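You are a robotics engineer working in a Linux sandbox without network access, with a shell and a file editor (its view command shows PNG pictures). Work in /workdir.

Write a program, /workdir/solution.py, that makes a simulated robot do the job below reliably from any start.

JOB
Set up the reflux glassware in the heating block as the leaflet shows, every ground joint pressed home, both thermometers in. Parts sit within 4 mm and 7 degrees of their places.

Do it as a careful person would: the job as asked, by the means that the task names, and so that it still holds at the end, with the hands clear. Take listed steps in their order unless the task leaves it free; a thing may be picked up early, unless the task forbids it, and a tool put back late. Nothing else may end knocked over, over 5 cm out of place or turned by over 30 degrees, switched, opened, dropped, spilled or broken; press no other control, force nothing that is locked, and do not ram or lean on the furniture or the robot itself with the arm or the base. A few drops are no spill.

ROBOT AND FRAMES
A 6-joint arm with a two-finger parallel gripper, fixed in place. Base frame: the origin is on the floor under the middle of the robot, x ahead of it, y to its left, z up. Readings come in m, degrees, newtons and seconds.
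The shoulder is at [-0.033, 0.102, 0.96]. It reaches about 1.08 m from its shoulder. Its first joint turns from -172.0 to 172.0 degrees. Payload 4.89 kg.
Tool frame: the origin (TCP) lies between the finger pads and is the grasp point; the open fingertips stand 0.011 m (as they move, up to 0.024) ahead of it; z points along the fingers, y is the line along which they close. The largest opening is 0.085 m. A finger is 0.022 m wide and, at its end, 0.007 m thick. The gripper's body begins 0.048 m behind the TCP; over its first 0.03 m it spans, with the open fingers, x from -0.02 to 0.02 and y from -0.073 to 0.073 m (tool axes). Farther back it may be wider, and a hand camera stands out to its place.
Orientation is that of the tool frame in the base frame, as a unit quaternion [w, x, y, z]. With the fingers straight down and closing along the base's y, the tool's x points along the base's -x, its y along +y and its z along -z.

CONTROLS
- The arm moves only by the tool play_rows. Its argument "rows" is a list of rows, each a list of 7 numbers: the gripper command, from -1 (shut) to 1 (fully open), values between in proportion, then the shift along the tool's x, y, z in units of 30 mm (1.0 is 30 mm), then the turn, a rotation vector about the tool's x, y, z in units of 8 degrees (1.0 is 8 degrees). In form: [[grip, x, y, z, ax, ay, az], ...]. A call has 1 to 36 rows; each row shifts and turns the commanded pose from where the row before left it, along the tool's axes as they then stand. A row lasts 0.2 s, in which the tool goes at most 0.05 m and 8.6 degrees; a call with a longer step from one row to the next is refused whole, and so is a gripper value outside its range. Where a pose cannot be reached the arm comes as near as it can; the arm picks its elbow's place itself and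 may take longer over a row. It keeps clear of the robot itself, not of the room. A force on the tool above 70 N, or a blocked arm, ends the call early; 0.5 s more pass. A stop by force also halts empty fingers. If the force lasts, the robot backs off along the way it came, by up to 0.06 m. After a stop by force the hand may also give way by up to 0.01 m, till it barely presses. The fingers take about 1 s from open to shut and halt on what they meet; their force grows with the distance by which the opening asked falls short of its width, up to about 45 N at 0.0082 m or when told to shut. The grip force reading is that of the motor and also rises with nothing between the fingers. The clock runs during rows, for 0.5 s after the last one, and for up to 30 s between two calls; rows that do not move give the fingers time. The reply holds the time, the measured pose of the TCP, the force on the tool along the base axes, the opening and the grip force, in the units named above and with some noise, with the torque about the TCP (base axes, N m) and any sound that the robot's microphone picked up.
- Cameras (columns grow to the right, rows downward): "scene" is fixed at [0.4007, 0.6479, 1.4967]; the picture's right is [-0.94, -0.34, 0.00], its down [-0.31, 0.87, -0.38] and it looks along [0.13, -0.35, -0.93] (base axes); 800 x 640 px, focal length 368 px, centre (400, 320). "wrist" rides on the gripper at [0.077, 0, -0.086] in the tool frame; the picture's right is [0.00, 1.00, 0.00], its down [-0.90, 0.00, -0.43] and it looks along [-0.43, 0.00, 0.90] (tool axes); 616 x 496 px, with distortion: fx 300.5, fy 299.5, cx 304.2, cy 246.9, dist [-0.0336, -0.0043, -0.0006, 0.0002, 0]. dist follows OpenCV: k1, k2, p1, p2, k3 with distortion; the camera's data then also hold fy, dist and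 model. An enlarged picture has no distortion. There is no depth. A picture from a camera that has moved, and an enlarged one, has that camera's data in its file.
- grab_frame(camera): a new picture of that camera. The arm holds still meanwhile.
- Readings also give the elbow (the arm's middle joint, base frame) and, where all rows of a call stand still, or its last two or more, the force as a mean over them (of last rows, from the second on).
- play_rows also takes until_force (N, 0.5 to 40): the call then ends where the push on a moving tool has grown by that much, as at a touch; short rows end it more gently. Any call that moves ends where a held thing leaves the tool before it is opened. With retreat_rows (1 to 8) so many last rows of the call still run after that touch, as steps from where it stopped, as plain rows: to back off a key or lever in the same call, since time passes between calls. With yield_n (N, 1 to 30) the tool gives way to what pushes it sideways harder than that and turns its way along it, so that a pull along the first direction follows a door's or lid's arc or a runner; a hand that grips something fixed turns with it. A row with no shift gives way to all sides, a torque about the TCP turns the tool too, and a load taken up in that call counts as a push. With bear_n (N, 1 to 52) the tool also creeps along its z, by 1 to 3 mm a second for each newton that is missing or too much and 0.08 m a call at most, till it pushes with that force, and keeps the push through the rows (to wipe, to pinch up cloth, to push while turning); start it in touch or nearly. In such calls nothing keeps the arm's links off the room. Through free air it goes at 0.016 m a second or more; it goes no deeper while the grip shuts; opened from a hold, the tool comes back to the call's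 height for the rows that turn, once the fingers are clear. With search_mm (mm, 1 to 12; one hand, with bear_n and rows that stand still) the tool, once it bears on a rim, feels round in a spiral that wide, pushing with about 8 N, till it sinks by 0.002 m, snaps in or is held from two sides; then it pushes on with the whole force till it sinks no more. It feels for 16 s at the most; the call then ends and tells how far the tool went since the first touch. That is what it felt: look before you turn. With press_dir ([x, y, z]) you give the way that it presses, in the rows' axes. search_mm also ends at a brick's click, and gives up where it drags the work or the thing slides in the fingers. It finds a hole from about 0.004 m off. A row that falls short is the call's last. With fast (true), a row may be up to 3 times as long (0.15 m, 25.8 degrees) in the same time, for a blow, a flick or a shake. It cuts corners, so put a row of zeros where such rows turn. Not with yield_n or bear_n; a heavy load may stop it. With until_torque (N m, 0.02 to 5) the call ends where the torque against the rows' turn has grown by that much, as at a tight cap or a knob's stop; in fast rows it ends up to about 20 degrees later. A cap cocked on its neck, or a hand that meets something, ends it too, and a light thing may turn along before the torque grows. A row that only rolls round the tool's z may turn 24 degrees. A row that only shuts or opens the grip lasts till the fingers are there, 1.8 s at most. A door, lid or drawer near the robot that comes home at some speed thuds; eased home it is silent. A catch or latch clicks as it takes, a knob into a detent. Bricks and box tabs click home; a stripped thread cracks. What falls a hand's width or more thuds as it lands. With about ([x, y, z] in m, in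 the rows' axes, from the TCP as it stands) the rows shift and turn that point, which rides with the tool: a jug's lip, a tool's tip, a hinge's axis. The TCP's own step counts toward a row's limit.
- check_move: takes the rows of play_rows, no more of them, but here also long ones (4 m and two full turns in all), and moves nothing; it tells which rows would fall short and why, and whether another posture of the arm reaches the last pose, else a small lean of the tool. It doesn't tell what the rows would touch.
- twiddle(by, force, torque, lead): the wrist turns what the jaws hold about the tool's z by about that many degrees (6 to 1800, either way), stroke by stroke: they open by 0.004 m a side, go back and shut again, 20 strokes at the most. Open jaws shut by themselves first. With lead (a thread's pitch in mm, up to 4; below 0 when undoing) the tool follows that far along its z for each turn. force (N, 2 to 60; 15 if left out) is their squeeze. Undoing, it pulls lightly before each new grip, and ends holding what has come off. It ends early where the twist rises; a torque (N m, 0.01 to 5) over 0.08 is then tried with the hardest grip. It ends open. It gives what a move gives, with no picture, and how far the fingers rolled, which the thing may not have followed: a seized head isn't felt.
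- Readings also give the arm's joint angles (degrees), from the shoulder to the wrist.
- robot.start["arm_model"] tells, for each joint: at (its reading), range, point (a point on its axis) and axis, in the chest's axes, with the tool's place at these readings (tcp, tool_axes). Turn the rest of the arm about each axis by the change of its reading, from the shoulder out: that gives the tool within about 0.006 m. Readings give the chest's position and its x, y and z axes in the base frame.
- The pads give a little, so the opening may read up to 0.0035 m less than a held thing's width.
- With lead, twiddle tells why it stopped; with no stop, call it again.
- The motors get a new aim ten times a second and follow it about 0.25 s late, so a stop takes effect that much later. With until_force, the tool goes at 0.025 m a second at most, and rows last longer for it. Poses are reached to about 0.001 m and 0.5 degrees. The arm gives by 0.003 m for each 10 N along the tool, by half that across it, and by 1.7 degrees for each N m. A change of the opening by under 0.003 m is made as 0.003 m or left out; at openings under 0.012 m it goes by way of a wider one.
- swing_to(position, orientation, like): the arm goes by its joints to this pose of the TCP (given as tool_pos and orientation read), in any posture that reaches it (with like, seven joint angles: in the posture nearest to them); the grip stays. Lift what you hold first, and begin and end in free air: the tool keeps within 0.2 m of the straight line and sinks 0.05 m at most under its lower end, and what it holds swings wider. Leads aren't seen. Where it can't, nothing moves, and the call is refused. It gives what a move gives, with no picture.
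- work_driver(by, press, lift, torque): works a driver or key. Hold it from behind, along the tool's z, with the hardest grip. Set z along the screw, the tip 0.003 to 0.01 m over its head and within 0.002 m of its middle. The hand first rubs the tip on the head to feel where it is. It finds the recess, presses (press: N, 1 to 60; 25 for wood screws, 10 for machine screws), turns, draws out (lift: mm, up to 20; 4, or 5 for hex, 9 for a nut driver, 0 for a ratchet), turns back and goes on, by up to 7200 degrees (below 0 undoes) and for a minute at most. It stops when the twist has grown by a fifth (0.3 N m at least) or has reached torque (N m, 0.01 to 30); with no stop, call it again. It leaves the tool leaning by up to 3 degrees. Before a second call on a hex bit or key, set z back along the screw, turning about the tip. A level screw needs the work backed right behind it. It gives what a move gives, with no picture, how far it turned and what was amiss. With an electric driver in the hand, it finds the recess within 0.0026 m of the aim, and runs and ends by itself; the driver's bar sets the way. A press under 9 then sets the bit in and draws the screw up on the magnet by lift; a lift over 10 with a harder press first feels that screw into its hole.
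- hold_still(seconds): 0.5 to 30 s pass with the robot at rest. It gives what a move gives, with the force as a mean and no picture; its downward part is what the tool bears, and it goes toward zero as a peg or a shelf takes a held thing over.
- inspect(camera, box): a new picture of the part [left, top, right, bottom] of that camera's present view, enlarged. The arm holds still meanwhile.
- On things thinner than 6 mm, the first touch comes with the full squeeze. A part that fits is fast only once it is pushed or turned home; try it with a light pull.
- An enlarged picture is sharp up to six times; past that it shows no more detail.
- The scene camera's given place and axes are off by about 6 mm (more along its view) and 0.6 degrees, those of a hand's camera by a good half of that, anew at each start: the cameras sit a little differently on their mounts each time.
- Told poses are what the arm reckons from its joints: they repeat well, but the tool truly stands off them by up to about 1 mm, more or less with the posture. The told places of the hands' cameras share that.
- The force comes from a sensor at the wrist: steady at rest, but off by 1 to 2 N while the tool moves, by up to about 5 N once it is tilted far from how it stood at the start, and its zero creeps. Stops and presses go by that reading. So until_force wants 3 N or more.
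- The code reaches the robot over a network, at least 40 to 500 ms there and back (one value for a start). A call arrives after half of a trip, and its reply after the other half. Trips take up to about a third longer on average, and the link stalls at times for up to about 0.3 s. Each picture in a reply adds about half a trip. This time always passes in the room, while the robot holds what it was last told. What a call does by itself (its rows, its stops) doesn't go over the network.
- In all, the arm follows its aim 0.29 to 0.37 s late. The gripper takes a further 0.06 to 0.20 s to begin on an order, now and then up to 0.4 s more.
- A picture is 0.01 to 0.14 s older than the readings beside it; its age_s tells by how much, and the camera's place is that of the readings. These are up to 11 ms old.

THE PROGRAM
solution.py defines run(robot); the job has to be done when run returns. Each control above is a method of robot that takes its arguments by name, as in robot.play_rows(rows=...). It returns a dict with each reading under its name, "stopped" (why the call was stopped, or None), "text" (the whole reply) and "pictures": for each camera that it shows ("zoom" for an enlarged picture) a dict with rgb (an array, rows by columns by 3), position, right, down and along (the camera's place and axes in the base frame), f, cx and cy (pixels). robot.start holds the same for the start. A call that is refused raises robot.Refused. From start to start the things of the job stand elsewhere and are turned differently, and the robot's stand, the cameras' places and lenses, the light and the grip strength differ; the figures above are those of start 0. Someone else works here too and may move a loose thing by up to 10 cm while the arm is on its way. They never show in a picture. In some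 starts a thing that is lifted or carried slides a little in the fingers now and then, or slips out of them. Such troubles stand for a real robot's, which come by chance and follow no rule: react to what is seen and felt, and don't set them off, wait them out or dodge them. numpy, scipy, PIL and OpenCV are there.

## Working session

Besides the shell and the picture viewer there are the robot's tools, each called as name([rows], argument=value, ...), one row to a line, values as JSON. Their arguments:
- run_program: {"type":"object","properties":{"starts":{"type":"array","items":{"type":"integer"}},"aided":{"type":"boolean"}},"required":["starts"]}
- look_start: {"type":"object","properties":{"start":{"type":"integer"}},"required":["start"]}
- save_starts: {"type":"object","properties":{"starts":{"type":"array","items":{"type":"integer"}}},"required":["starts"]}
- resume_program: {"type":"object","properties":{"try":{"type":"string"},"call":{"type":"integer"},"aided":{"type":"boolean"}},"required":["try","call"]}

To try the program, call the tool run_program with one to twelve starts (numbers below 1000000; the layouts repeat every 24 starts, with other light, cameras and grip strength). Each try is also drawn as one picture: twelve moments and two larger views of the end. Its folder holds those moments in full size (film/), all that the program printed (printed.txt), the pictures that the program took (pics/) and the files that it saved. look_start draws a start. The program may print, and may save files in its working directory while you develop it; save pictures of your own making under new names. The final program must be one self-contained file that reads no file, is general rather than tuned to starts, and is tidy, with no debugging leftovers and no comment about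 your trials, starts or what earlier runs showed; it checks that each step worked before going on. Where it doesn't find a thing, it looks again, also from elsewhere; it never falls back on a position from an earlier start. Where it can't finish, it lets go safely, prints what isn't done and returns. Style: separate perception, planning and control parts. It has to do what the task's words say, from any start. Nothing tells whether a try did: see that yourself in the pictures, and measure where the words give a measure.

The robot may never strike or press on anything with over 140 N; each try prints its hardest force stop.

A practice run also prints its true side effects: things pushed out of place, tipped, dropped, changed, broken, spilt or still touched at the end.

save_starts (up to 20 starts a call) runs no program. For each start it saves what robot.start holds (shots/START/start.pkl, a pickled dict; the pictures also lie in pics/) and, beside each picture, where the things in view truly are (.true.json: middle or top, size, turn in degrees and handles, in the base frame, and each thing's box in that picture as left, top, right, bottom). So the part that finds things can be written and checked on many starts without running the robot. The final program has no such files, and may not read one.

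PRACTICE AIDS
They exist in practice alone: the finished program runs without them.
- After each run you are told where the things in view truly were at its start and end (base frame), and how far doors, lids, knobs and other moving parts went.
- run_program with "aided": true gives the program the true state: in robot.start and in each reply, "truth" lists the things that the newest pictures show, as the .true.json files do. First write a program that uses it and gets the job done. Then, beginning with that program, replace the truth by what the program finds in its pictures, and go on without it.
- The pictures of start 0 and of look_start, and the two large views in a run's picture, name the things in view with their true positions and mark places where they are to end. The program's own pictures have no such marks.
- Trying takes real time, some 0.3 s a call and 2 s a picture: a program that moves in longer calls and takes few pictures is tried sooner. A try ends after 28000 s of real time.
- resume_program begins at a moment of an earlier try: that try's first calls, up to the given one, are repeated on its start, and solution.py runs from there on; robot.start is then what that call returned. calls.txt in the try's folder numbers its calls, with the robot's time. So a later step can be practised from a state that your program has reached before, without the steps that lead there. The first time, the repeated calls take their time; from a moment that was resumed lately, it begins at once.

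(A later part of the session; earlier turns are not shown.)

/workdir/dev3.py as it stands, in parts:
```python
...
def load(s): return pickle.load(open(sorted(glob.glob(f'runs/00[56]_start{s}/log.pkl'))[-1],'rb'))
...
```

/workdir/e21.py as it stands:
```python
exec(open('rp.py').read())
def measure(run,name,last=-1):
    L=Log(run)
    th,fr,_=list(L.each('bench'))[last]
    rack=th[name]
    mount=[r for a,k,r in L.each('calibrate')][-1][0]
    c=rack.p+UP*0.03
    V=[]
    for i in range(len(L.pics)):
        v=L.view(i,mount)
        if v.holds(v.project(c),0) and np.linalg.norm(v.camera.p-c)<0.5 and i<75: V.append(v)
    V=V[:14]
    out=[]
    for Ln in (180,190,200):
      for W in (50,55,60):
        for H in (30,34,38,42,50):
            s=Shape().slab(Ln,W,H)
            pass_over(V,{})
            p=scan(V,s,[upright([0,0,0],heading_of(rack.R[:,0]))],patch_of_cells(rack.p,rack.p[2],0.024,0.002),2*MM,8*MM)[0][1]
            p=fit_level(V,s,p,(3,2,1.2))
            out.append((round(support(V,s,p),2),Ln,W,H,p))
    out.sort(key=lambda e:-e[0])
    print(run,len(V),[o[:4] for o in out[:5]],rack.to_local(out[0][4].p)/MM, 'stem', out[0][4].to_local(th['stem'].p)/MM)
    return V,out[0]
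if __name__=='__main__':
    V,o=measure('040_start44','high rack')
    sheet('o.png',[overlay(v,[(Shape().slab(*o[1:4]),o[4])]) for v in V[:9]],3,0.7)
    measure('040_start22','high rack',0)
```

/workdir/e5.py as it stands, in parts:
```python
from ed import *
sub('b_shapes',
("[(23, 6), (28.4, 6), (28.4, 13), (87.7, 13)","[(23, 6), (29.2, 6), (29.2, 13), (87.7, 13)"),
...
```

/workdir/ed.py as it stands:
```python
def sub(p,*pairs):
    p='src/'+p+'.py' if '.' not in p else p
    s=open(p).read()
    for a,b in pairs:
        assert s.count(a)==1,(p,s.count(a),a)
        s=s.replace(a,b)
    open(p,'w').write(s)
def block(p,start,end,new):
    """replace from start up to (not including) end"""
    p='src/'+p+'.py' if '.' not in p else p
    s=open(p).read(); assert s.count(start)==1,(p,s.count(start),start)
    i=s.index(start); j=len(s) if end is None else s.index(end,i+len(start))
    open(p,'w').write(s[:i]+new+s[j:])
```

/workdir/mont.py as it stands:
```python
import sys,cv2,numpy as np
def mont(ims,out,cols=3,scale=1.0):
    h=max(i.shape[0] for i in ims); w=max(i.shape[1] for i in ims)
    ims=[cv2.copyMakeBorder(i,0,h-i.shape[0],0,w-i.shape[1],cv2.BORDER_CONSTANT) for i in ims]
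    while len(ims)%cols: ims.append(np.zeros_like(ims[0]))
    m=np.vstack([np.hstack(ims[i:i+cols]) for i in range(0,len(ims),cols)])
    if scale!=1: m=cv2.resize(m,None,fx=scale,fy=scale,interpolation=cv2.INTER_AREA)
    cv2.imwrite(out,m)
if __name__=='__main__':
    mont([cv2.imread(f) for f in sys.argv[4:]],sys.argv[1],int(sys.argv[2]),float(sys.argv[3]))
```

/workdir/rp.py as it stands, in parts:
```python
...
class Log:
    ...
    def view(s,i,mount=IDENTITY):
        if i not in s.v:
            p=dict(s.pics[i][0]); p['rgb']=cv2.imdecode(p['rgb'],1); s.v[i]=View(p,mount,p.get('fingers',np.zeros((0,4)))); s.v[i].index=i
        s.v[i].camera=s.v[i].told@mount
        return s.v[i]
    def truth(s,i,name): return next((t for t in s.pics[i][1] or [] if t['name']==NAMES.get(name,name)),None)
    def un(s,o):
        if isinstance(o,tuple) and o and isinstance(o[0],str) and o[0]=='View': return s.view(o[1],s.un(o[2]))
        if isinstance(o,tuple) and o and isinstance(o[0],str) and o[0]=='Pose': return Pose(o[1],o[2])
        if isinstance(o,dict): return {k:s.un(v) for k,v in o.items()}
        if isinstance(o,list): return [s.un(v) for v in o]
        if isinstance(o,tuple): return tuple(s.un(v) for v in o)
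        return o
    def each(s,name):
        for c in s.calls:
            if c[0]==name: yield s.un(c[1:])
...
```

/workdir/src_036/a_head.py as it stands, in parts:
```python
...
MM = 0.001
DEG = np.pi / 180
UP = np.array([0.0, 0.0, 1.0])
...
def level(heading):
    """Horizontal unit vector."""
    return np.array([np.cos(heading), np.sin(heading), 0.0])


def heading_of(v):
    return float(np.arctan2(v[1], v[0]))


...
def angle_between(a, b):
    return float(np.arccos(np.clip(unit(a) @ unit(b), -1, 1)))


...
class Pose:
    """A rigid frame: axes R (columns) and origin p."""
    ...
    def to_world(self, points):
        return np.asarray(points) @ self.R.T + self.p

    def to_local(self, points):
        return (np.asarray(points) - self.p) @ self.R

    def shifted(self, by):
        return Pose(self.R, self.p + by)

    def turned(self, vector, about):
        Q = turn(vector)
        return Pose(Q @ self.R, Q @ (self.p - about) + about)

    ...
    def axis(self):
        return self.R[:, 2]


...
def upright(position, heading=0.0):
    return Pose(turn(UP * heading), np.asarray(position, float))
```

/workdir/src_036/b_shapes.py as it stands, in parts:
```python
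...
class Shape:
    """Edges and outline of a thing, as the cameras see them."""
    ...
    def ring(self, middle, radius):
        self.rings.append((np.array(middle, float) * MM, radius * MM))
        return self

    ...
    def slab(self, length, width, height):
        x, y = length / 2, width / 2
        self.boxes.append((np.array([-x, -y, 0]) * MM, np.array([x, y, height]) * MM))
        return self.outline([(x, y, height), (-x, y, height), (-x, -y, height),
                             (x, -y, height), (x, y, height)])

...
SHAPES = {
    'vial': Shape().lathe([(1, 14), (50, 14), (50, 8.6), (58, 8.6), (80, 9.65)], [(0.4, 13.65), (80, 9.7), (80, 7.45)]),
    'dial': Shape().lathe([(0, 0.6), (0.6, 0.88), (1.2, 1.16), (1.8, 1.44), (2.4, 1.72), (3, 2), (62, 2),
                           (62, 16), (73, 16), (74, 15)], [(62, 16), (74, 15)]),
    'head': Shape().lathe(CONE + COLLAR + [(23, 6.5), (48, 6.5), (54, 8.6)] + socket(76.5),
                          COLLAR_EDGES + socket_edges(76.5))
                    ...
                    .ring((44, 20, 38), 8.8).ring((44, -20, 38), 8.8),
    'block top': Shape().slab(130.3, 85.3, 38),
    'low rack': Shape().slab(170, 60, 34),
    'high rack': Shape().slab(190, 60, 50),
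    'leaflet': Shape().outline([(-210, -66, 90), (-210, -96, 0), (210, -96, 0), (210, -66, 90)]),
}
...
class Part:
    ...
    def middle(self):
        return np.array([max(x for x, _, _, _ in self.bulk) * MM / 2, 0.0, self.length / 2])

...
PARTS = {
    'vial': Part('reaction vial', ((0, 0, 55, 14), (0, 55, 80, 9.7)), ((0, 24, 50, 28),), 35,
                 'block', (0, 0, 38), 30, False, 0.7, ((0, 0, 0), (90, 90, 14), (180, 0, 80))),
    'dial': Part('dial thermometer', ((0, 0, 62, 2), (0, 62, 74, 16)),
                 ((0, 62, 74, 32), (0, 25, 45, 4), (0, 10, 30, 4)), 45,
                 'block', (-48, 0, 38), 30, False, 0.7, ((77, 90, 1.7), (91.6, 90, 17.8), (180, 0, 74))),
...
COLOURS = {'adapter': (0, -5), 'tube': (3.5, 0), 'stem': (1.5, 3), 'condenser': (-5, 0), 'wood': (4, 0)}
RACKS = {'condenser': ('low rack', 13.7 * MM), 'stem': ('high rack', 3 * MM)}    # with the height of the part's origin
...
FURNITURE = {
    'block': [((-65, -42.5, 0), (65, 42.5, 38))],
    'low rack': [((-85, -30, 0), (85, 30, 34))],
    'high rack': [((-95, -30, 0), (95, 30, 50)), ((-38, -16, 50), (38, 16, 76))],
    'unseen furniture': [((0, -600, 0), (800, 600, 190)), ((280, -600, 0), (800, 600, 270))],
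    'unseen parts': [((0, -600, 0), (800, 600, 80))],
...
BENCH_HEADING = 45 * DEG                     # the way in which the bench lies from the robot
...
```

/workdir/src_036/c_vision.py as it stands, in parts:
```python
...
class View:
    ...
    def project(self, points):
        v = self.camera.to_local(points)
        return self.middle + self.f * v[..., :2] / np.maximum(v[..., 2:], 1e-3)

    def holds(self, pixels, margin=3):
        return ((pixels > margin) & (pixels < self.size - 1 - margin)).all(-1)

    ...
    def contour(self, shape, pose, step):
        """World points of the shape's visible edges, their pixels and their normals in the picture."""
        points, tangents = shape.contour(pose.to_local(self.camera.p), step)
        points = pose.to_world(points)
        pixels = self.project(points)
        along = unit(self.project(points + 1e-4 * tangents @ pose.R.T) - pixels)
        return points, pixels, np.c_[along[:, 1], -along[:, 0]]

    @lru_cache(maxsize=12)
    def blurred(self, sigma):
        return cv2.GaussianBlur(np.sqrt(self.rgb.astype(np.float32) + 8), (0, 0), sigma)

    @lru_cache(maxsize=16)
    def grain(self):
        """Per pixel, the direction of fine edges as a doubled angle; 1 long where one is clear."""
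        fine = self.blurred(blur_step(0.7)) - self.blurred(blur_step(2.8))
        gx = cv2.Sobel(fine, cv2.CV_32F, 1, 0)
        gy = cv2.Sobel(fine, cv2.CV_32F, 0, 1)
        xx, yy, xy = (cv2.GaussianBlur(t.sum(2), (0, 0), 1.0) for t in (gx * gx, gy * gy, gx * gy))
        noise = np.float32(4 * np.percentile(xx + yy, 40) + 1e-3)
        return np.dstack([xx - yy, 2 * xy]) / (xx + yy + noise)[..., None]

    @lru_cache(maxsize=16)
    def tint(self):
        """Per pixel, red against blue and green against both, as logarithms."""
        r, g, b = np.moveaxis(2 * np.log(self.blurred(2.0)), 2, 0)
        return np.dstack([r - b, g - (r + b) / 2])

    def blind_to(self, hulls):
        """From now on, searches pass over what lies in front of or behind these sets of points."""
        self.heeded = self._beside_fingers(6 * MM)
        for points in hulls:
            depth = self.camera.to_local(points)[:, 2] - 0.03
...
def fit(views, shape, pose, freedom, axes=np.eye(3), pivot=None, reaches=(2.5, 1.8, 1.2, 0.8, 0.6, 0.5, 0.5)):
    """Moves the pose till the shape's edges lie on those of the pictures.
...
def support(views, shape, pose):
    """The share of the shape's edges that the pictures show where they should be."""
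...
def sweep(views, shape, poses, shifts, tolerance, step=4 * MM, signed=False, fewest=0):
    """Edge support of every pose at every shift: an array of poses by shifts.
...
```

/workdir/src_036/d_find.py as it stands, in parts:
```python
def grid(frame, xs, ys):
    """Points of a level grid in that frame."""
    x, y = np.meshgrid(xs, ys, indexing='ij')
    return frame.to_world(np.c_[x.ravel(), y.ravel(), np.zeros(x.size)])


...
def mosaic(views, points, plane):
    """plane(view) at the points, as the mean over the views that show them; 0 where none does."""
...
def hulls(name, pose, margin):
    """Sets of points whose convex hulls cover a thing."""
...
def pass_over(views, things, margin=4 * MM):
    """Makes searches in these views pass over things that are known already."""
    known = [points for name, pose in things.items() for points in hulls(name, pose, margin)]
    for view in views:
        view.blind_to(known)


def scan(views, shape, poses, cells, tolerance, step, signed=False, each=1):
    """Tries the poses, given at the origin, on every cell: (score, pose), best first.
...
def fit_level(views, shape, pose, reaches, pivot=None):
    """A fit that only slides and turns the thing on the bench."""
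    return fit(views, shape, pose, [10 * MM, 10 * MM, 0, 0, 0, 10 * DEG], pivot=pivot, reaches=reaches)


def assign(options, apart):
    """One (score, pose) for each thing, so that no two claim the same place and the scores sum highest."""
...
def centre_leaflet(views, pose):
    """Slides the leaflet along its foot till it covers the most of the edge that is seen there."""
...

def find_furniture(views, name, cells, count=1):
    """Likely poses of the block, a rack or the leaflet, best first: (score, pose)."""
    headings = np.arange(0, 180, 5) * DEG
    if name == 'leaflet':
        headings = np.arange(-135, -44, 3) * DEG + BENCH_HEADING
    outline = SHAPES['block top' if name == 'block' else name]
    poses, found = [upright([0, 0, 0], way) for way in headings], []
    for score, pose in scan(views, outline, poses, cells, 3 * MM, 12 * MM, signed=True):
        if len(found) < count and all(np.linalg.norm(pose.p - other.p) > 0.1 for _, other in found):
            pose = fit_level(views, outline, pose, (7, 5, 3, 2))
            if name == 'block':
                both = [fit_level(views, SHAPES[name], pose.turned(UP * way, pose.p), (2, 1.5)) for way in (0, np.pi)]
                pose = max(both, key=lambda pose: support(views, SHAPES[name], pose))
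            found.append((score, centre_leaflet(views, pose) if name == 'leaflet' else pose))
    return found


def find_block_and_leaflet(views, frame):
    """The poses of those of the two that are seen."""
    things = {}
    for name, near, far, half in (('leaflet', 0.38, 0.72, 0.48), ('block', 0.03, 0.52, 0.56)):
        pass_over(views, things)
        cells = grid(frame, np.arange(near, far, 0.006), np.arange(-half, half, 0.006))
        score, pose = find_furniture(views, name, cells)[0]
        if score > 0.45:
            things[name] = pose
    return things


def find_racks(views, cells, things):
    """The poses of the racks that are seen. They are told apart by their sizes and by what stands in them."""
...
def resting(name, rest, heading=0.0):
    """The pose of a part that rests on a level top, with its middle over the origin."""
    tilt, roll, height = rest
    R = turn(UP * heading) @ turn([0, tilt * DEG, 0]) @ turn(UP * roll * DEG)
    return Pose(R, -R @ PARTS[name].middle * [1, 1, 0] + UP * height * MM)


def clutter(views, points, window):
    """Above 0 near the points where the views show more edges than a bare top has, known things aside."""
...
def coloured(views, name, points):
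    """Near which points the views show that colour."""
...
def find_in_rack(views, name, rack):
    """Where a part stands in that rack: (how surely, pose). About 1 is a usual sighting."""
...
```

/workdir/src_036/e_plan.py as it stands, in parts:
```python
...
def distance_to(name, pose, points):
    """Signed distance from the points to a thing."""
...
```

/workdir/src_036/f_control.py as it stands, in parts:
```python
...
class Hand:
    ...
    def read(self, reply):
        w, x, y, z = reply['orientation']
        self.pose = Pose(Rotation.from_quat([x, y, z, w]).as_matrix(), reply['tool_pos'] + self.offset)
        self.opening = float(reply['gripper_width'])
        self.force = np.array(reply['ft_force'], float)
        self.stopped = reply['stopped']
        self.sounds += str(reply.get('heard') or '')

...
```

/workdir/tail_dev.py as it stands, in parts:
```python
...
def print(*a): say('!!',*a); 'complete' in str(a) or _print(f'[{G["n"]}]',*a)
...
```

```bash
cd /workdir && cat > e22.py <<'EOF'
exec(open('e21.py').read().split("if __name__")[0])
for run,last in (('040_start44',-1),('040_start22',0)):
    V,o=measure(run,'high rack',last); rack=o[4]
    out=[]
    for H in range(40,80,2):
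      for l,w in product((8,10,12),(20,22,24,26)):
        s=Shape().slab(l,w,H)
        xs=np.arange(-40,41,1)*MM
        sc=sweep(V,s,[rack],xs[:,None]*rack.R[:,0],0.5*MM,2*MM)[0]
        out.append((round(float(sc.max()),2),l,w,H,round(xs[sc.argmax()]/MM)))
    print(sorted(out)[::-1][:5])
    for r in (2.2,2.7,3.5,7.5,8):
        s=Shape().ring((0,0,34),r); xs=np.arange(-90,91,1)*MM
        sc=sweep(V,s,[rack],xs[:,None]*rack.R[:,0],0.5*MM,1*MM)[0]
        print(r,round(xs[sc.argmax()]/MM),sc.max())
V,o=measure('040_start22','low rack',0)
EOF
python e22.py
```

```text
040_start44 14 [(0.83, 190, 60, 34), (0.73, 180, 60, 34), (0.73, 200, 60, 34), (0.71, 190, 60, 30), (0.69, 190, 60, 38)] [-7.55 -7.47 -0.  ] stem [-19.53   1.04   3.  ]
[(0.7, 10, 24, 50, 35), (0.7, 8, 22, 50, 35), (0.67, 8, 24, 50, 35), (0.66, 10, 22, 50, 35), (0.64, 10, 24, 48, 35)]
2.2 -70 0.72167957
2.7 -70 0.77011603
3.5 -70 0.7583009
7.5 70 0.91394776
8 70 0.91929775
040_start22 14 [(0.8, 190, 60, 34), (0.73, 180, 60, 34), (0.73, 200, 60, 34), (0.56, 180, 60, 38), (0.56, 190, 60, 38)] [ 0.84 -2.24 -0.  ] stem [-19.92  -0.38   3.  ]
[(0.48, 8, 22, 50, 35), (0.47, 10, 24, 50, 35), (0.46, 10, 22, 50, 35), (0.46, 8, 24, 50, 35), (0.43, 8, 20, 50, 35)]
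2.2 -70 0.40649465
2.7 -70 0.45042792
3.5 -70 0.46307865
7.5 70 0.5407234
8 70 0.5447493
040_start22 14 [(0.72, 180, 60, 34), (0.7, 190, 60, 34), (0.69, 200, 60, 34), (0.6, 180, 60, 30), (0.57, 190, 60, 30)] [ 4.96 -0.   -0.  ] stem [-390.76  203.58    3.  ]
```

```bash
cd /workdir && cp -r src src_040 && sed -i "s/low rack/short rack/g; s/high rack/long rack/g" src/*.py && cat > e23.py <<'EOF'
exec(open('e21.py').read().split("def measure")[0])
L=Log('040_start22')
th,fr,_=list(L.each('bench'))[0]; rack=th['low rack']
mount=[r for a,k,r in L.each('calibrate')][-1][0]
V=[L.view(i,mount) for i in range(len(L.pics))]
V=[v for v in V if v.holds(v.project(rack.p+UP*.03),0) and np.linalg.norm(v.camera.p-rack.p)<0.5][:14]
pass_over(V,{})
for r in (7,7.5,8,8.5):
    s=Shape().ring((0,0,34),r); xs=np.arange(-90,91,1)*MM
    sc=sweep(V,s,[rack],xs[:,None]*rack.R[:,0],0.5*MM,1*MM)[0]
    print(r,[(round(xs[i]/MM),round(float(sc[i]),2)) for i in np.argsort(-sc)[:6]])
print(rack.to_local(th['condenser'].p)/MM)
import json
for d in sorted(glob.glob('shots/*')):
    T={}
    for f in glob.glob(d+'/**/*.true.json',recursive=True):
        j=json.load(open(f)); j=j if isinstance(j,list) else j.get('things',j)
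        for t in j: T[t['name']]=t
    if 'glassware stand' in T and 'air condenser' in T:
        r=T['glassware stand']; print(d,upright(r['centre'],r['yaw']*DEG).to_local(T['air condenser']['centre'])/MM)
EOF
python e23.py
```

```text
7 [(0, 0.84), (1, 0.81), (-1, 0.81), (2, 0.72), (-2, 0.71), (-55, 0.63)]
7.5 [(0, 0.88), (1, 0.84), (-1, 0.84), (2, 0.74), (-2, 0.74), (-55, 0.67)]
8 [(0, 0.89), (1, 0.86), (-1, 0.86), (2, 0.75), (-2, 0.75), (-55, 0.68)]
8.5 [(0, 0.88), (-1, 0.85), (1, 0.84), (2, 0.75), (-2, 0.74), (-55, 0.67)]
[-6.52 -6.83 13.7 ]
shots/10 [-54.64   0.54  54.  ]
shots/22 [-55.03   0.67  54.  ]
shots/46 [-55.03   0.67  54.  ]
shots/6 [-515.43   73.75   46.  ]
shots/7 [-54.56   0.27  54.  ]
shots/8 [-471.29  268.3    46.  ]
```

```bash
cd /workdir && cat > ch1.py <<'EOF'
from ed import *
sub('b_shapes',
("""    'block top': Shape().slab(130.3, 85.3, 38),
    'short rack': Shape().slab(170, 60, 34),
    'long rack': Shape().slab(190, 60, 50),
""","""    'short rack': Shape().slab(170, 60, 34).ring((-55, 0, 34), 8).ring((0, 0, 34), 8).ring((55, 0, 34), 8),
    'long rack': Shape().slab(190, 60, 34).ring((-70, 0, 34), 2.7).ring((70, 0, 34), 8)
                        .outline([(30, 12, 50), (30, -12, 50), (40, -12, 50), (40, 12, 50), (30, 12, 50)]),
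"""),
("""    'long rack': [((-95, -30, 0), (95, 30, 50)), ((-38, -16, 50), (38, 16, 76))],
""","""    'long rack': [((-95, -30, 0), (95, 30, 34)), ((30, -12, 34), (40, 12, 50))],
"""))
block('d_find','def find_furniture','def find_block_and_leaflet','''def find_furniture(views, name, cells, count=1):
    """Likely poses of the block, a rack or the leaflet, best first: (score of its outline, pose)."""
    if name == 'leaflet':
        outline, headings = SHAPES[name], np.arange(-135, -44, 3) * DEG + BENCH_HEADING
    else:
        outline, headings = Shape().slab(*np.multiply(FURNITURE[name][0][1], (2, 2, 1))), np.arange(0, 180, 5) * DEG
    poses, found = [upright([0, 0, 0], way) for way in headings], []
    for score, pose in scan(views, outline, poses, cells, 3 * MM, 12 * MM, signed=True):
        if len(found) < count and all(np.linalg.norm(pose.p - other.p) > 0.1 for _, other in found):
            pose = fit_level(views, outline, pose, (7, 5, 3, 2))
            found.append((score, centre_leaflet(views, pose) if name == 'leaflet' else fit_holes(views, name, pose)))
    return found


def fit_holes(views, name, pose):
    """The pose of the block or a rack, turned whichever way round its holes are seen best."""
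    both = [fit_level(views, SHAPES[name], pose.turned(UP * way, pose.p), (3, 2, 1.5)) for way in (0, np.pi)]
    return max(both, key=lambda pose: support(views, SHAPES[name], pose))


''')
EOF
python ch1.py && ls runs/*/log.pkl | wc -l && cat > e24.py <<'EOF'
import os; os.environ['OMP_NUM_THREADS']='1'
exec(open('rp.py').read())
for f in sorted(glob.glob('runs/0[34]*/log.pkl'))[int(sys.argv[1])::2]:
    L=Log(os.path.dirname(f))
    calls=[c for c in L.calls if c[0]=='find_racks']
    if not calls: continue
    for c in calls:
        a,k,r=L.un(c[1:])
        if len(a)!=3 or not isinstance(a[2],dict): continue
        views,cells,things=a
        pass_over(views,things)
        cells = cells[coloured(views, 'wood', cells + UP * 0.034)]
        out=f.split('/')[1]
        racks={rack:find_furniture(views,rack,cells,3) for rack,_ in RACKS.values()}
        for name,(rack,_) in RACKS.items():
            out+=f' | {rack[:2]}'
            for s,p in racks[rack]:
                old=min(r,key=lambda n:np.linalg.norm(r[n].p-p.p)); d=np.linalg.norm(r[old].p-p.p)
                sp=support(views,SHAPES[rack],p); fl=support(views,SHAPES[rack],p.turned(UP*np.pi,p.p))
                sc,pp=find_in_rack(views,name,p)
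                if d<0.03: out+=f' {old[:2]} {s:.2f} {sp:.2f}/{fl:.2f} in {sc:.2f} x{p.to_local(pp.p)[0]/MM:.0f};'
                else: out+=f' -- {s:.2f} {sp:.2f};'
        print(out,flush=True)
EOF
(python e24.py 0 > o1.txt &  python e24.py 1 > o2.txt; wait); cat o1.txt o2.txt
```

```text
78
035_start104 | sh lo 0.71 0.87/0.87 in 1.52 x55; hi 0.71 0.63/0.63 in 0.24 x74; -- 0.19 0.10; | lo hi 0.75 0.86/0.68 in 0.84 x-24; lo 0.66 0.72/0.68 in 0.77 x-13; -- 0.20 0.04;
035_start106 | sh lo 0.70 0.82/0.82 in 1.38 x55; hi 0.68 0.66/0.66 in 0.67 x-29; -- 0.31 0.22; | lo hi 0.75 0.91/0.72 in 0.84 x-23; lo 0.58 0.56/0.54 in 0.31 x-37; -- 0.30 0.34;
036_start107 | sh lo 0.72 0.79/0.79 in 1.35 x-55; hi 0.61 0.61/0.61 in 0.43 x16; -- 0.18 0.30; | lo hi 0.69 0.86/0.75 in 0.73 x-22; lo 0.60 0.54/0.53 in 0.36 x60; -- 0.22 0.26;
036_start111 | sh hi 0.69 0.73/0.73 in 0.70 x29; lo 0.55 0.86/0.86 in 1.53 x55; -- 0.30 0.34; | lo hi 0.78 0.96/0.81 in 0.76 x-20; lo 0.54 0.64/0.64 in 0.46 x-76; -- 0.31 0.31;
040_start44 | sh lo 0.66 0.83/0.83 in 1.46 x-55; hi 0.57 0.53/0.53 in 0.60 x7; -- 0.32 0.33; | lo hi 0.69 0.83/0.68 in 0.83 x-16; lo 0.50 0.64/0.62 in 0.41 x-42; -- 0.34 0.37;
040_start44 | sh lo 0.66 0.83/0.83 in 1.30 x54; hi 0.55 0.52/0.52 in 0.25 x5; -- 0.21 0.06; | lo hi 0.66 0.79/0.64 in 0.98 x-20; lo 0.56 0.61/0.60 in 0.25 x-70; -- 0.28 0.20;
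035_start105 | sh lo 0.66 0.84/0.84 in 1.48 x-55; hi 0.61 0.59/0.59 in 0.31 x67; -- 0.34 0.32; | lo hi 0.76 0.91/0.70 in 0.97 x-21; lo 0.68 0.63/0.62 in 0.59 x-57; -- 0.45 0.25;
036_start101 | sh lo 0.68 0.79/0.79 in 1.37 x-55; hi 0.59 0.56/0.56 in 0.27 x8; -- 0.31 0.23; | lo hi 0.69 0.90/0.71 in 0.84 x-21; lo 0.58 0.58/0.56 in 0.35 x-54; -- 0.32 0.29;
036_start110 | sh lo 0.73 0.81/0.81 in 1.47 x55; hi 0.65 0.64/0.64 in 0.51 x-18; -- 0.33 0.27; | lo hi 0.76 0.91/0.74 in 1.00 x-19; lo 0.52 0.60/0.57 in 0.27 x-71; -- 0.33 0.30;
040_start22 | sh lo 0.69 0.95/0.95 in 0.31 x-6; hi 0.63 0.55/0.55 in 0.29 x-4; -- 0.18 0.09; | lo hi 0.77 0.90/0.68 in 0.84 x-21; lo 0.59 0.62/0.59 in 0.36 x71; -- 0.18 0.13;
040_start22 | sh lo 0.70 0.82/0.82 in 1.36 x-54; hi 0.65 0.59/0.59 in 0.15 x78; -- 0.16 -0.00; | lo hi 0.78 0.91/0.73 in 0.10 x43; lo 0.55 0.64/0.57 in 0.29 x-41; -- 0.32 0.29;
```

```bash
cd /workdir && cat > ch2.py <<'EOF'
from ed import *
block('d_find','def find_racks','# ---- loose parts','''def find_racks(views, cells, things):
    """The poses of the racks that are seen. They are told apart by their lengths and their holes."""
    pass_over(views, things)
    cells = cells[coloured(views, 'wood', cells + UP * 0.034)]
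    racks = {rack: [(support(views, SHAPES[rack], pose), pose) for _, pose in find_furniture(views, rack, cells, 3)]
             for rack, _ in RACKS.values() if len(cells)}
    return {rack: pose for rack, (score, pose) in assign(racks, 0.08).items() if score > 0.5}


''')
block('d_find','def find_on_bench','def refine','''def rated(views, name, pose):
    """(How surely the views show the part in that pose, the pose). About 1 is a usual sighting."""
    joint, *single = [float(sweep(some, SHAPES[name], [pose], np.zeros((1, 3)), 0, 1.5 * MM)[0, 0])
                      for some in [views] + [[view] for view in views]]
    return min(joint, max(single)) / PARTS[name].clear, pose


def best_first(found, count):
    return sorted(found, key=lambda entry: -entry[0])[:count]


def find_lying(views, name, cells, things, by_colour):
    """Likely poses of a part that rests on the bench alone."""
    part, shape = PARTS[name], SHAPES[name]
    pass_over(views, things, 3 * MM)
    found = []
    for rest in part.rests:
        middles = cells + resting(name, rest).to_world(part.middle)
        likely = clutter(views, middles, 24 * MM + part.middle[0]) > 0
        if by_colour and name in COLOURS:
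            likely &= coloured(views, name, middles)
        headings = np.arange(0, 360, 5 if part.length < 0.1 else 3) * DEG if rest[0] % 180 else [0.0]
        poses = [resting(name, rest, way) for way in headings]
        found += scan(views, shape, poses, cells[likely], 1.2 * MM, 4 * MM, each=2)
    return [rated(views, name, fit_level(views, shape, pose, (2.5, 1.8, 1.2, 0.8), part.middle))
            for _, pose in best_first(found, 12)]


def propped_rests(name):
    """Rests in which a part lies on top of the block or a rack, or leans on one with an end on the bench."""
    rests = [(tilt, roll, height + 36) for tilt, roll, height in PARTS[name].rests]
    for tilt, roll in product(range(20, 161, 7), {roll for tilt, roll, _ in PARTS[name].rests if tilt % 180}):
        rests.append((tilt, roll, -np.vstack(hulls(name, resting(name, (tilt, roll, 0)), 0))[:, 2].min() / MM))
    return rests


def find_propped(views, name, cells, things, by_colour):
    """Likely poses of a part that rests on the block or a rack."""
    part, shape = PARTS[name], SHAPES[name]
    props = {other: pose for other, pose in things.items() if other in FURNITURE}
    pass_over(views, {other: pose for other, pose in things.items() if other not in props}, 3 * MM)
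    middles = cells + UP * 0.03
    likely = mosaic(views, middles, lambda view: view.heeded) > 0
    likely &= np.min([distance_to(*prop, middles) for prop in props.items()], 0, initial=1) < part.length / 2
    if by_colour and name in COLOURS:
        likely &= coloured(views, name, middles)
    poses = [resting(name, rest, way * DEG) for rest in propped_rests(name) for way in range(0, 360, 7)]
    found = scan(views, shape, poses, cells[likely], 1.4 * MM, 4 * MM, each=2)
    return [rated(views, name, fit(views, shape, pose, [3 * MM, 3 * MM, MM] + [3 * DEG] * 3, pivot=part.middle))
            for _, pose in best_first(found, 8)]


def find_on_bench(views, name, cells, things, by_colour=True):
    """Likely poses of a part whose middle is over one of the cells, best first: (how surely, pose)."""
    found = find_lying(views, name, cells, things, by_colour)
    if all(score < 0.7 for score, _ in found):
        found += [(score - 0.15, pose) for score, pose in find_propped(views, name, cells, things, by_colour)]
    return best_first(found, 4)


''')
EOF
python ch2.py && cat >> rp.py <<'EOF'
def rename(th):
    return {{'low rack':'short rack','high rack':'long rack'}.get(k,k):v for k,v in th.items()}
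EOF
cat > e25.py <<'EOF'
import os; os.environ['OMP_NUM_THREADS']='1'
exec(open('rp.py').read())
L=Log(sys.argv[1])
for a,k,r in L.each('find_on_bench'):
    views,name,cells,things=a[:4]
    if len(sys.argv)>2 and name not in sys.argv[2:]: continue
    things=rename(things)
    t=time.process_time()
    f=best_first(find_propped(views,name,cells,things,k.get('by_colour',True)),4)
    tr=next(filter(None,(L.truth(v.index,name) for v in views)),None)
    print(name,[v.index for v in views],'old',[round(s,2) for s,_ in r][:1],'propped',[(round(s,2),round(angle_between(p.axis,UP)/DEG),round(np.linalg.norm(p.to_world(PARTS[name].middle)-tr['centre'])/MM) if tr else None) for s,p in f],f'{time.process_time()-t:.1f}s',flush=True)
EOF
(timeout 500 python e25.py 040_start44 > o1.txt &  timeout 500 python e25.py 040_start22 > o2.txt; wait); cat o1.txt o2.txt
```

```text
vial [17, 18, 19, 20, 21] old [0.95] propped [(0.69, 166, 289), (0.65, 79, 241), (0.51, 145, 314), (0.49, 161, 300)] 33.2s
dial [17, 18, 19, 20, 21] old [0.4] propped [(1.04, 45, 3), (0.57, 75, 453), (0.54, 80, 76), (0.52, 88, 449)] 42.1s
head [17, 18, 19, 20, 21] old [0.89] propped [(0.77, 95, 397), (0.73, 162, 151), (0.68, 93, 180), (0.64, 84, 250)] 124.3s
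adapter [17, 18, 19, 20, 21] old [1.0] propped [] 0.3s
tube [17, 18, 19, 20, 21] old [0.85] propped [(1.11, 155, 551), (0.72, 25, 553), (0.61, 145, 560), (0.59, 152, 113)] 35.0s
dial [22, 23] old [0.43] propped [(1.06, 45, 1), (0.37, 54, 95), (0.33, 77, 82), (0.31, 61, 99)] 21.5s
vial [24] old [0.97] propped [] 0.1s
dial [42, 43, 44, 45, 46, 47] old [0.5] propped [(1.0, 45, 1), (0.44, 110, 78), (0.4, 63, 117), (0.36, 103, 89)] 24.6s
dial [48] old [0.33] propped [(1.06, 44, 1), (0.65, 81, 21)] 2.1s
dial [66, 67, 68, 69, 70] old [0.46] propped [(1.07, 44, 2), (0.62, 69, 458), (0.56, 77, 581), (0.55, 75, 453)] 40.9s
head [66, 67, 68, 69, 70] old [0.85] propped [(0.95, 93, 195), (0.75, 92, 397), (0.68, 86, 480), (0.63, 66, 191)] 142.6s
adapter [66, 67, 68, 69, 70] old [1.0] propped [(0.24, 21, 478), (0.24, 83, 486)] 1.5s
vial [17, 18, 19, 20, 21] old [0.94] propped [(0.87, 0, 241), (0.76, 162, 171), (0.74, 179, 240), (0.67, 92, 196)] 52.6s
dial [17, 18, 19, 20, 21] old [1.05] propped [(0.56, 99, 133), (0.55, 22, 347), (0.54, 25, 333), (0.49, 138, 286)] 49.4s
head [17, 18, 19, 20, 21] old [1.01] propped [(0.76, 22, 478), (0.73, 92, 459), (0.72, 92, 395), (0.69, 160, 384)] 150.9s
adapter [17, 18, 19, 20, 21] old [0.97] propped [(0.98, 90, 1), (0.33, 21, 62)] 1.7s
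tube [17, 18, 19, 20, 21] old [0.9] propped [(0.86, 22, 83), (0.72, 30, 68), (0.69, 151, 68), (0.61, 161, 83)] 23.7s
vial [22] old [0.9] propped [(0.36, 74, 38), (0.22, 46, 31)] 0.6s
dial [32] old [0.96] propped [] 0.1s
head [42] old [1.04] propped [(0.58, 82, 23), (0.4, 138, 39)] 2.5s
adapter [54] old [1.07] propped [(1.08, 89, 1), (0.61, 36, 13)] 1.2s
condenser [77, 78] old [0.36] propped [(0.65, 21, 19), (0.49, 180, 23), (0.44, 49, 93), (0.4, 130, 93)] 7.4s
condenser [80, 81] old [0.13] propped [(0.68, 157, 14), (0.61, 34, 20), (0.16, 90, 107), (0.15, 97, 106)] 5.0s
condenser [90, 91, 92, 93, 94, 95, 96, 97, 98, 99] old [0.71] propped [(0.83, 179, 23), (0.6, 19, 16), (0.54, 160, 17), (0.53, 20, 17)] 13.3s
condenser [100] old [] propped [] 0.1s
condenser [101] old [0.1] propped [(1.13, 19, 28), (1.13, 159, 27)] 3.3s
tube [119, 120, 121, 122, 123, 124] old [0.89] propped [(0.9, 158, 28), (0.59, 163, 52), (0.49, 144, 70), (0.46, 136, 116)] 8.8s
tube [137] old [0.91] propped [(1.06, 155, 28), (0.84, 162, 28)] 2.2s
```

```bash
cd /workdir && cat > ch3.py <<'EOF'
from ed import *
block('d_find','def propped_rests','def refine','''def leaning(name, top):
    """Poses in which a part stands on the bench and leans on an edge at that height, which runs along y."""
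    skin = np.array([level(w) * r + [x, 0, z] for x, low, high, r in np.array(PARTS[name].bulk) * MM
                     for z in np.linspace(low, high, 25) for w in np.arange(24) * 15 * DEG])
    rolls = {roll for tilt, roll, _ in PARTS[name].rests if tilt % 180}
    for tilt, roll, way in product(range(20, 161, 7), rolls, range(-56, 57, 7)):
        pose = resting(name, (tilt, roll, 0), (way + 180 * (tilt < 90)) * DEG)
        x, _, z = pose.to_world(skin).T
        yield pose.shifted([-x[z - z.min() < top].min(), 0, -z.min()])


def propped_places(name, prop, frame):
    """Ways for a part to lie on the block or a rack, or to lean on one of its sides: (poses, cells to put them on)."""
    x, y, top = np.array(FURNITURE[prop][0][1]) * MM
    yield ([resting(name, rest, way * DEG).shifted(UP * top) for rest in PARTS[name].rests if rest[0] % 180
            for way in range(0, 360, 7)], grid(frame, np.arange(-x, x, 0.003), np.arange(-y, y, 0.003)))
    poses = list(leaning(name, top))
    for quarter, (out, half) in enumerate([(x, y), (y, x)] * 2):
        side = frame @ upright([0, 0, 0], quarter * 90 * DEG)
        yield [Pose(side.R, np.zeros(3)) @ pose for pose in poses], grid(side, [out], np.arange(-half, half, 0.002))


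def find_propped(views, name, cells, things, by_colour):
    """Likely poses of a part that rests on the block or a rack."""
    part, shape = PARTS[name], SHAPES[name]
    props = {other: pose for other, pose in things.items() if other in FURNITURE}
    pass_over(views, {other: pose for other, pose in things.items() if other not in props}, 3 * MM)
    likely = mosaic(views, cells + UP * 0.03, lambda view: view.heeded) > 0
    if by_colour and name in COLOURS:
        likely &= coloured(views, name, cells + UP * 0.03)
    region, found = cKDTree(cells[likely]), []
    for prop, frame in props.items():
        for poses, spots in propped_places(name, prop, frame):
            found += scan(views, shape, poses, spots[region.query(spots)[0] < part.length / 2], 1.4 * MM, 4 * MM)
    return [rated(views, name, fit(views, shape, pose, [3 * MM, 3 * MM, MM] + [3 * DEG] * 3, pivot=part.middle))
            for _, pose in best_first(found, 8)]


def find_on_bench(views, name, cells, things, by_colour=True):
    """Likely poses of a part whose middle is over one of the cells, best first: (how surely, pose).

    Propped poses count for less, since edges and holes of the furniture can mimic them.
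    """
    found = find_lying(views, name, cells, things, by_colour)
    if all(score < 0.7 for score, _ in found):
        found += [(0.7 * score, pose) for score, pose in find_propped(views, name, cells, things, by_colour)]
    return best_first(found, 4)


''')
sub('e25.py',("    things=rename(things)\n","""    things=rename(things)
    if 'long rack' in things:
        if 'RK' not in globals():
            aa,_,_=next(L.each('find_racks')); mount=[r for a,k,r in L.each('calibrate')][1][0]
            vs=[L.view(v.index,mount) for v in aa[0]]; RK=find_racks(vs,aa[1],aa[2])
        things.update({n:upright([*p.p[:2],things['block'].p[2]],heading_of(p.R[:,0])) for n,p in RK.items()})
"""))
EOF
python ch3.py; (timeout 500 python e25.py 040_start44 > o1.txt &  timeout 500 python e25.py 040_start22 > o2.txt; wait); cat o1.txt o2.txt
```

```text
vial [17, 18, 19, 20, 21] old [0.95] propped [(0.58, 68, 341), (0.57, 93, 266), (0.54, 95, 312), (0.53, 94, 421)] 9.9s
dial [17, 18, 19, 20, 21] old [0.4] propped [(0.62, 77, 581), (0.48, 80, 59), (0.45, 76, 473), (0.34, 73, 44)] 11.1s
head [17, 18, 19, 20, 21] old [0.89] propped [(0.76, 93, 421), (0.71, 84, 481), (0.66, 97, 131), (0.66, 93, 520)] 22.4s
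adapter [17, 18, 19, 20, 21] old [1.0] propped [] 0.4s
tube [17, 18, 19, 20, 21] old [0.85] propped [(0.56, 87, 163), (0.45, 88, 133), (0.38, 151, 437), (0.36, 87, 573)] 10.0s
dial [22, 23] old [0.43] propped [(0.36, 20, 23), (0.33, 75, 90), (0.29, 27, 98), (0.28, 74, 80)] 4.3s
vial [24] old [0.97] propped [] 0.2s
dial [42, 43, 44, 45, 46, 47] old [0.5] propped [(0.34, 93, 87), (0.31, 78, 81), (0.3, 25, 90), (0.28, 109, 121)] 5.3s
dial [48] old [0.33] propped [(0.56, 43, 14), (0.31, 97, 47), (0.28, 92, 87), (0.27, 91, 93)] 1.4s
dial [66, 67, 68, 69, 70] old [0.46] propped [(0.58, 77, 581), (0.5, 93, 84), (0.5, 74, 474), (0.33, 77, 58)] 8.8s
head [66, 67, 68, 69, 70] old [0.85] propped [(0.89, 93, 196), (0.8, 86, 481), (0.78, 93, 521), (0.78, 93, 421)] 17.8s
adapter [66, 67, 68, 69, 70] old [1.0] propped [(0.42, 93, 479), (0.18, 26, 505)] 1.0s
tube [66, 67, 68, 69, 70] old [0.94] propped [(0.64, 87, 163), (0.5, 89, 133), (0.38, 152, 559), (0.38, 87, 572)] 8.0s
dial [71, 72, 73, 74] old [0.39] propped [(0.4, 41, 13), (0.35, 77, 40), (0.31, 73, 79), (0.29, 29, 89)] 5.3s
dial [85, 86, 87, 88, 89, 90] old [0.53] propped [(0.43, 77, 44), (0.42, 119, 106), (0.39, 90, 36), (0.28, 20, 104)] 5.6s
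dial [91] old [] propped [(0.44, 73, 66), (0.38, 41, 14), (0.31, 33, 117), (0.23, 33, 123)] 1.3s
dial [92] old [] propped [(0.46, 80, 58), (0.23, 20, 101), (0.22, 21, 78), (0.2, 36, 123)] 1.3s
dial [93] old [0.34] propped [(0.47, 18, 29), (0.3, 75, 72), (0.25, 77, 85), (0.22, 41, 104)] 1.6s
vial [17, 18, 19, 20, 21] old [0.94] propped [(0.68, 89, 196), (0.65, 91, 91), (0.64, 92, 258), (0.55, 90, 216)] 9.1s
dial [17, 18, 19, 20, 21] old [1.05] propped [(0.5, 98, 135), (0.41, 47, 183), (0.31, 22, 135), (0.3, 138, 253)] 10.0s
head [17, 18, 19, 20, 21] old [1.01] propped [(0.9, 96, 276), (0.78, 92, 441), (0.75, 92, 448), (0.74, 97, 111)] 27.4s
adapter [17, 18, 19, 20, 21] old [0.97] propped [(0.97, 90, 1), (0.44, 92, 51), (0.25, 78, 70)] 1.6s
tube [17, 18, 19, 20, 21] old [0.9] propped [(0.4, 35, 426), (0.4, 158, 115), (0.39, 90, 79), (0.37, 41, 120)] 10.7s
vial [22] old [0.9] propped [(0.62, 75, 38), (0.34, 74, 82), (0.21, 90, 74)] 0.8s
dial [32] old [0.96] propped [] 0.3s
head [42] old [1.04] propped [(0.42, 93, 79), (0.3, 88, 30)] 1.5s
adapter [54] old [1.07] propped [(0.68, 105, 2), (0.42, 98, 60), (0.34, 79, 39)] 0.8s
condenser [77, 78] old [0.36] propped [(0.46, 18, 39), (0.33, 90, 75), (0.28, 102, 112), (0.26, 90, 52)] 3.5s
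condenser [80, 81] old [0.13] propped [(0.34, 81, 106), (0.24, 89, 76), (0.21, 92, 52), (0.2, 20, 85)] 3.4s
condenser [90, 91, 92, 93, 94, 95, 96, 97, 98, 99] old [0.71] propped [(0.48, 92, 42), (0.41, 160, 40), (0.37, 92, 65), (0.36, 89, 129)] 5.3s
condenser [100] old [] propped [] 0.3s
condenser [101] old [0.1] propped [(0.6, 39, 46), (0.42, 150, 40), (0.3, 97, 29), (0.24, 40, 42)] 1.3s
tube [119, 120, 121, 122, 123, 124] old [0.89] propped [(0.49, 88, 97), (0.36, 42, 101), (0.35, 28, 116), (0.34, 38, 92)] 3.0s
tube [137] old [0.91] propped [(0.46, 90, 75), (0.36, 26, 48), (0.32, 88, 67), (0.31, 35, 40)] 1.1s
```

```bash
cd /workdir && cat > ch4.py <<'EOF'
from ed import *
block('d_find','def leaning','def propped_places','''@lru_cache
def leaning(name, top):
    """Poses in which a part has an end on the bench and leans on a step of that height, which fills x < 0."""
    part, found = PARTS[name], []
    skin = np.array([level(w) * r + [x, 0, z] for x, low, high, r in np.array(part.bulk) * MM
                     for z in np.linspace(low, high, 25) for w in np.arange(24) * 15 * DEG])
    rolls = {roll for tilt, roll, _ in part.rests if tilt % 180}
    for roll, way, end in product(rolls, np.arange(-56, 57, 7) * DEG, (-1, 1)):
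        poses = [resting(name, (90 + end * slope, roll, 0), way + np.pi * (end < 0)) for slope in range(5, 70)]
        poses = [pose.shifted(-UP * pose.to_world(skin)[:, 2].min()) for pose in poses]
        needed = np.array([-x[z < top].min() for x, _, z in (pose.to_world(skin).T for pose in poses)])
        for distance in np.arange(needed.min(), needed[0], 3.5 * MM):
            found.append(poses[np.argmax(needed <= distance)].shifted([distance, 0, 0]))
    return found


''')
sub('d_find',("""    poses = list(leaning(name, top))
""",""),
("""        yield [Pose(side.R, np.zeros(3)) @ pose for pose in poses], grid(side, [out], np.arange(-half, half, 0.002))
""","""        yield ([Pose(side.R, np.zeros(3)) @ pose for pose in leaning(name, top)],
               grid(side, [out], np.arange(-half, half, 0.002)))
"""))
EOF
python ch4.py; python - <<'EOF'
exec(open('rp.py').read())
for n in PARTS:
    t=time.time(); l=leaning(n,0.034); print(n,len(l),round(time.time()-t,2))
for p in leaning('dial',0.034):
    if abs(p.axis[1])<0.01: print(round(angle_between(p.axis,UP)/DEG),p.p/MM)
EOF
(timeout 500 python e25.py 040_start44 > o1.txt &  timeout 500 python e25.py 040_start22 > o2.txt; wait); cat o1.txt o2.txt
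```

```text
vial 284 0.3
dial 355 0.31
head 610 1.37
adapter 91 0.28
stem 962 0.28
condenser 481 0.4
tube 270 0.28
28 [18.75 -0.    0.94]
39 [28.16 -0.    1.26]
44 [34.08 -0.    1.39]
44 [37.58 -0.    1.39]
44 [41.08 -0.    1.39]
44 [44.58 -0.    1.39]
44 [48.08 -0.    1.39]
44 [51.58 -0.    1.39]
45 [55.54 -0.    1.41]
48 [60.37 -0.    1.49]
50 [64.72 -0.    1.53]
140 [-26.7    0.    66.97]
128 [-28.57   0.    58.17]
121 [-27.63   0.    51.83]
119 [-24.77   0.    49.87]
115 [-22.45   0.    45.77]
114 [-19.22   0.    44.72]
113 [-15.97   0.    43.64]
110 [-13.18   0.    40.34]
110 [-9.68  0.   40.34]
108 [-6.6   0.   38.08]
107 [-3.3   0.   36.94]
107 [ 0.2   0.   36.94]
vial [17, 18, 19, 20, 21] old [0.95] propped [(0.57, 93, 266), (0.54, 90, 248), (0.54, 95, 312), (0.53, 94, 421)] 8.4s
dial [17, 18, 19, 20, 21] old [0.4] propped [(0.91, 45, 2), (0.62, 77, 581), (0.48, 80, 59), (0.45, 76, 473)] 10.7s
head [17, 18, 19, 20, 21] old [0.89] propped [(0.76, 93, 421), (0.67, 67, 467), (0.66, 97, 131), (0.66, 93, 520)] 21.8s
adapter [17, 18, 19, 20, 21] old [1.0] propped [] 1.0s
tube [17, 18, 19, 20, 21] old [0.85] propped [(0.46, 71, 162), (0.45, 88, 133), (0.38, 158, 437), (0.37, 66, 31)] 9.6s
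dial [22, 23] old [0.43] propped [(1.06, 45, 1), (0.33, 75, 90), (0.29, 26, 98), (0.28, 74, 80)] 5.4s
vial [24] old [0.97] propped [] 0.1s
dial [42, 43, 44, 45, 46, 47] old [0.5] propped [(1.0, 45, 1), (0.34, 93, 87), (0.33, 109, 122), (0.31, 78, 81)] 5.4s
dial [48] old [0.33] propped [(1.07, 44, 1), (0.31, 97, 47), (0.28, 92, 87), (0.27, 91, 93)] 1.2s
dial [66, 67, 68, 69, 70] old [0.46] propped [(1.07, 44, 2), (0.58, 77, 581), (0.5, 93, 84), (0.5, 74, 474)] 9.0s
head [66, 67, 68, 69, 70] old [0.85] propped [(0.89, 93, 196), (0.78, 93, 521), (0.78, 93, 421), (0.77, 93, 434)] 15.1s
adapter [66, 67, 68, 69, 70] old [1.0] propped [(0.42, 93, 479), (0.17, 22, 505)] 0.5s
tube [66, 67, 68, 69, 70] old [0.94] propped [(0.53, 71, 162), (0.5, 89, 133), (0.38, 155, 557), (0.38, 87, 572)] 6.0s
dial [71, 72, 73, 74] old [0.39] propped [(1.06, 45, 1), (0.35, 77, 40), (0.31, 73, 79), (0.27, 80, 81)] 4.9s
dial [85, 86, 87, 88, 89, 90] old [0.53] propped [(1.08, 44, 1), (0.43, 77, 44), (0.39, 121, 110), (0.39, 90, 36)] 5.3s
dial [91] old [] propped [(1.01, 45, 1), (0.44, 73, 66), (0.31, 29, 117), (0.3, 47, 117)] 1.2s
dial [92] old [] propped [(0.46, 80, 58), (0.23, 29, 65), (0.2, 44, 120), (0.19, 41, 104)] 1.0s
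dial [93] old [0.34] propped [(1.05, 44, 1), (0.3, 75, 72), (0.25, 77, 85), (0.21, 56, 36)] 1.5s
vial [17, 18, 19, 20, 21] old [0.94] propped [(0.68, 89, 196), (0.65, 91, 91), (0.64, 92, 258), (0.6, 99, 351)] 9.4s
dial [17, 18, 19, 20, 21] old [1.05] propped [(0.5, 98, 135), (0.39, 49, 184), (0.34, 20, 162), (0.32, 23, 134)] 12.8s
head [17, 18, 19, 20, 21] old [1.01] propped [(0.9, 96, 276), (0.78, 92, 441), (0.75, 92, 448), (0.74, 97, 111)] 26.1s
adapter [17, 18, 19, 20, 21] old [0.97] propped [(0.75, 110, 4), (0.44, 92, 51), (0.18, 148, 37)] 1.6s
tube [17, 18, 19, 20, 21] old [0.9] propped [(0.55, 136, 83), (0.42, 158, 114), (0.42, 152, 504), (0.41, 47, 114)] 9.6s
vial [22] old [0.9] propped [(0.62, 75, 38), (0.34, 74, 82), (0.21, 90, 74)] 0.5s
dial [32] old [0.96] propped [] 0.1s
head [42] old [1.04] propped [(0.42, 93, 79), (0.26, 23, 62)] 0.8s
adapter [54] old [1.07] propped [(0.68, 112, 5), (0.42, 98, 60), (0.18, 160, 33)] 0.4s
condenser [77, 78] old [0.36] propped [(0.39, 54, 76), (0.33, 90, 75), (0.28, 103, 109), (0.26, 90, 52)] 5.1s
condenser [80, 81] old [0.13] propped [(0.34, 66, 75), (0.24, 89, 76), (0.21, 92, 52), (0.18, 72, 99)] 4.2s
condenser [90, 91, 92, 93, 94, 95, 96, 97, 98, 99] old [0.71] propped [(0.48, 92, 42), (0.37, 92, 65), (0.35, 128, 48), (0.28, 89, 32)] 6.2s
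condenser [100] old [] propped [] 0.1s
condenser [101] old [0.1] propped [(0.55, 30, 39), (0.36, 30, 41), (0.3, 97, 29), (0.23, 84, 45)] 1.5s
tube [119, 120, 121, 122, 123, 124] old [0.89] propped [(0.49, 88, 97), (0.44, 154, 109), (0.42, 153, 92), (0.38, 153, 115)] 2.7s
tube [137] old [0.91] propped [(0.46, 90, 75), (0.32, 88, 67), (0.24, 39, 44), (0.23, 71, 36)] 0.8s
```

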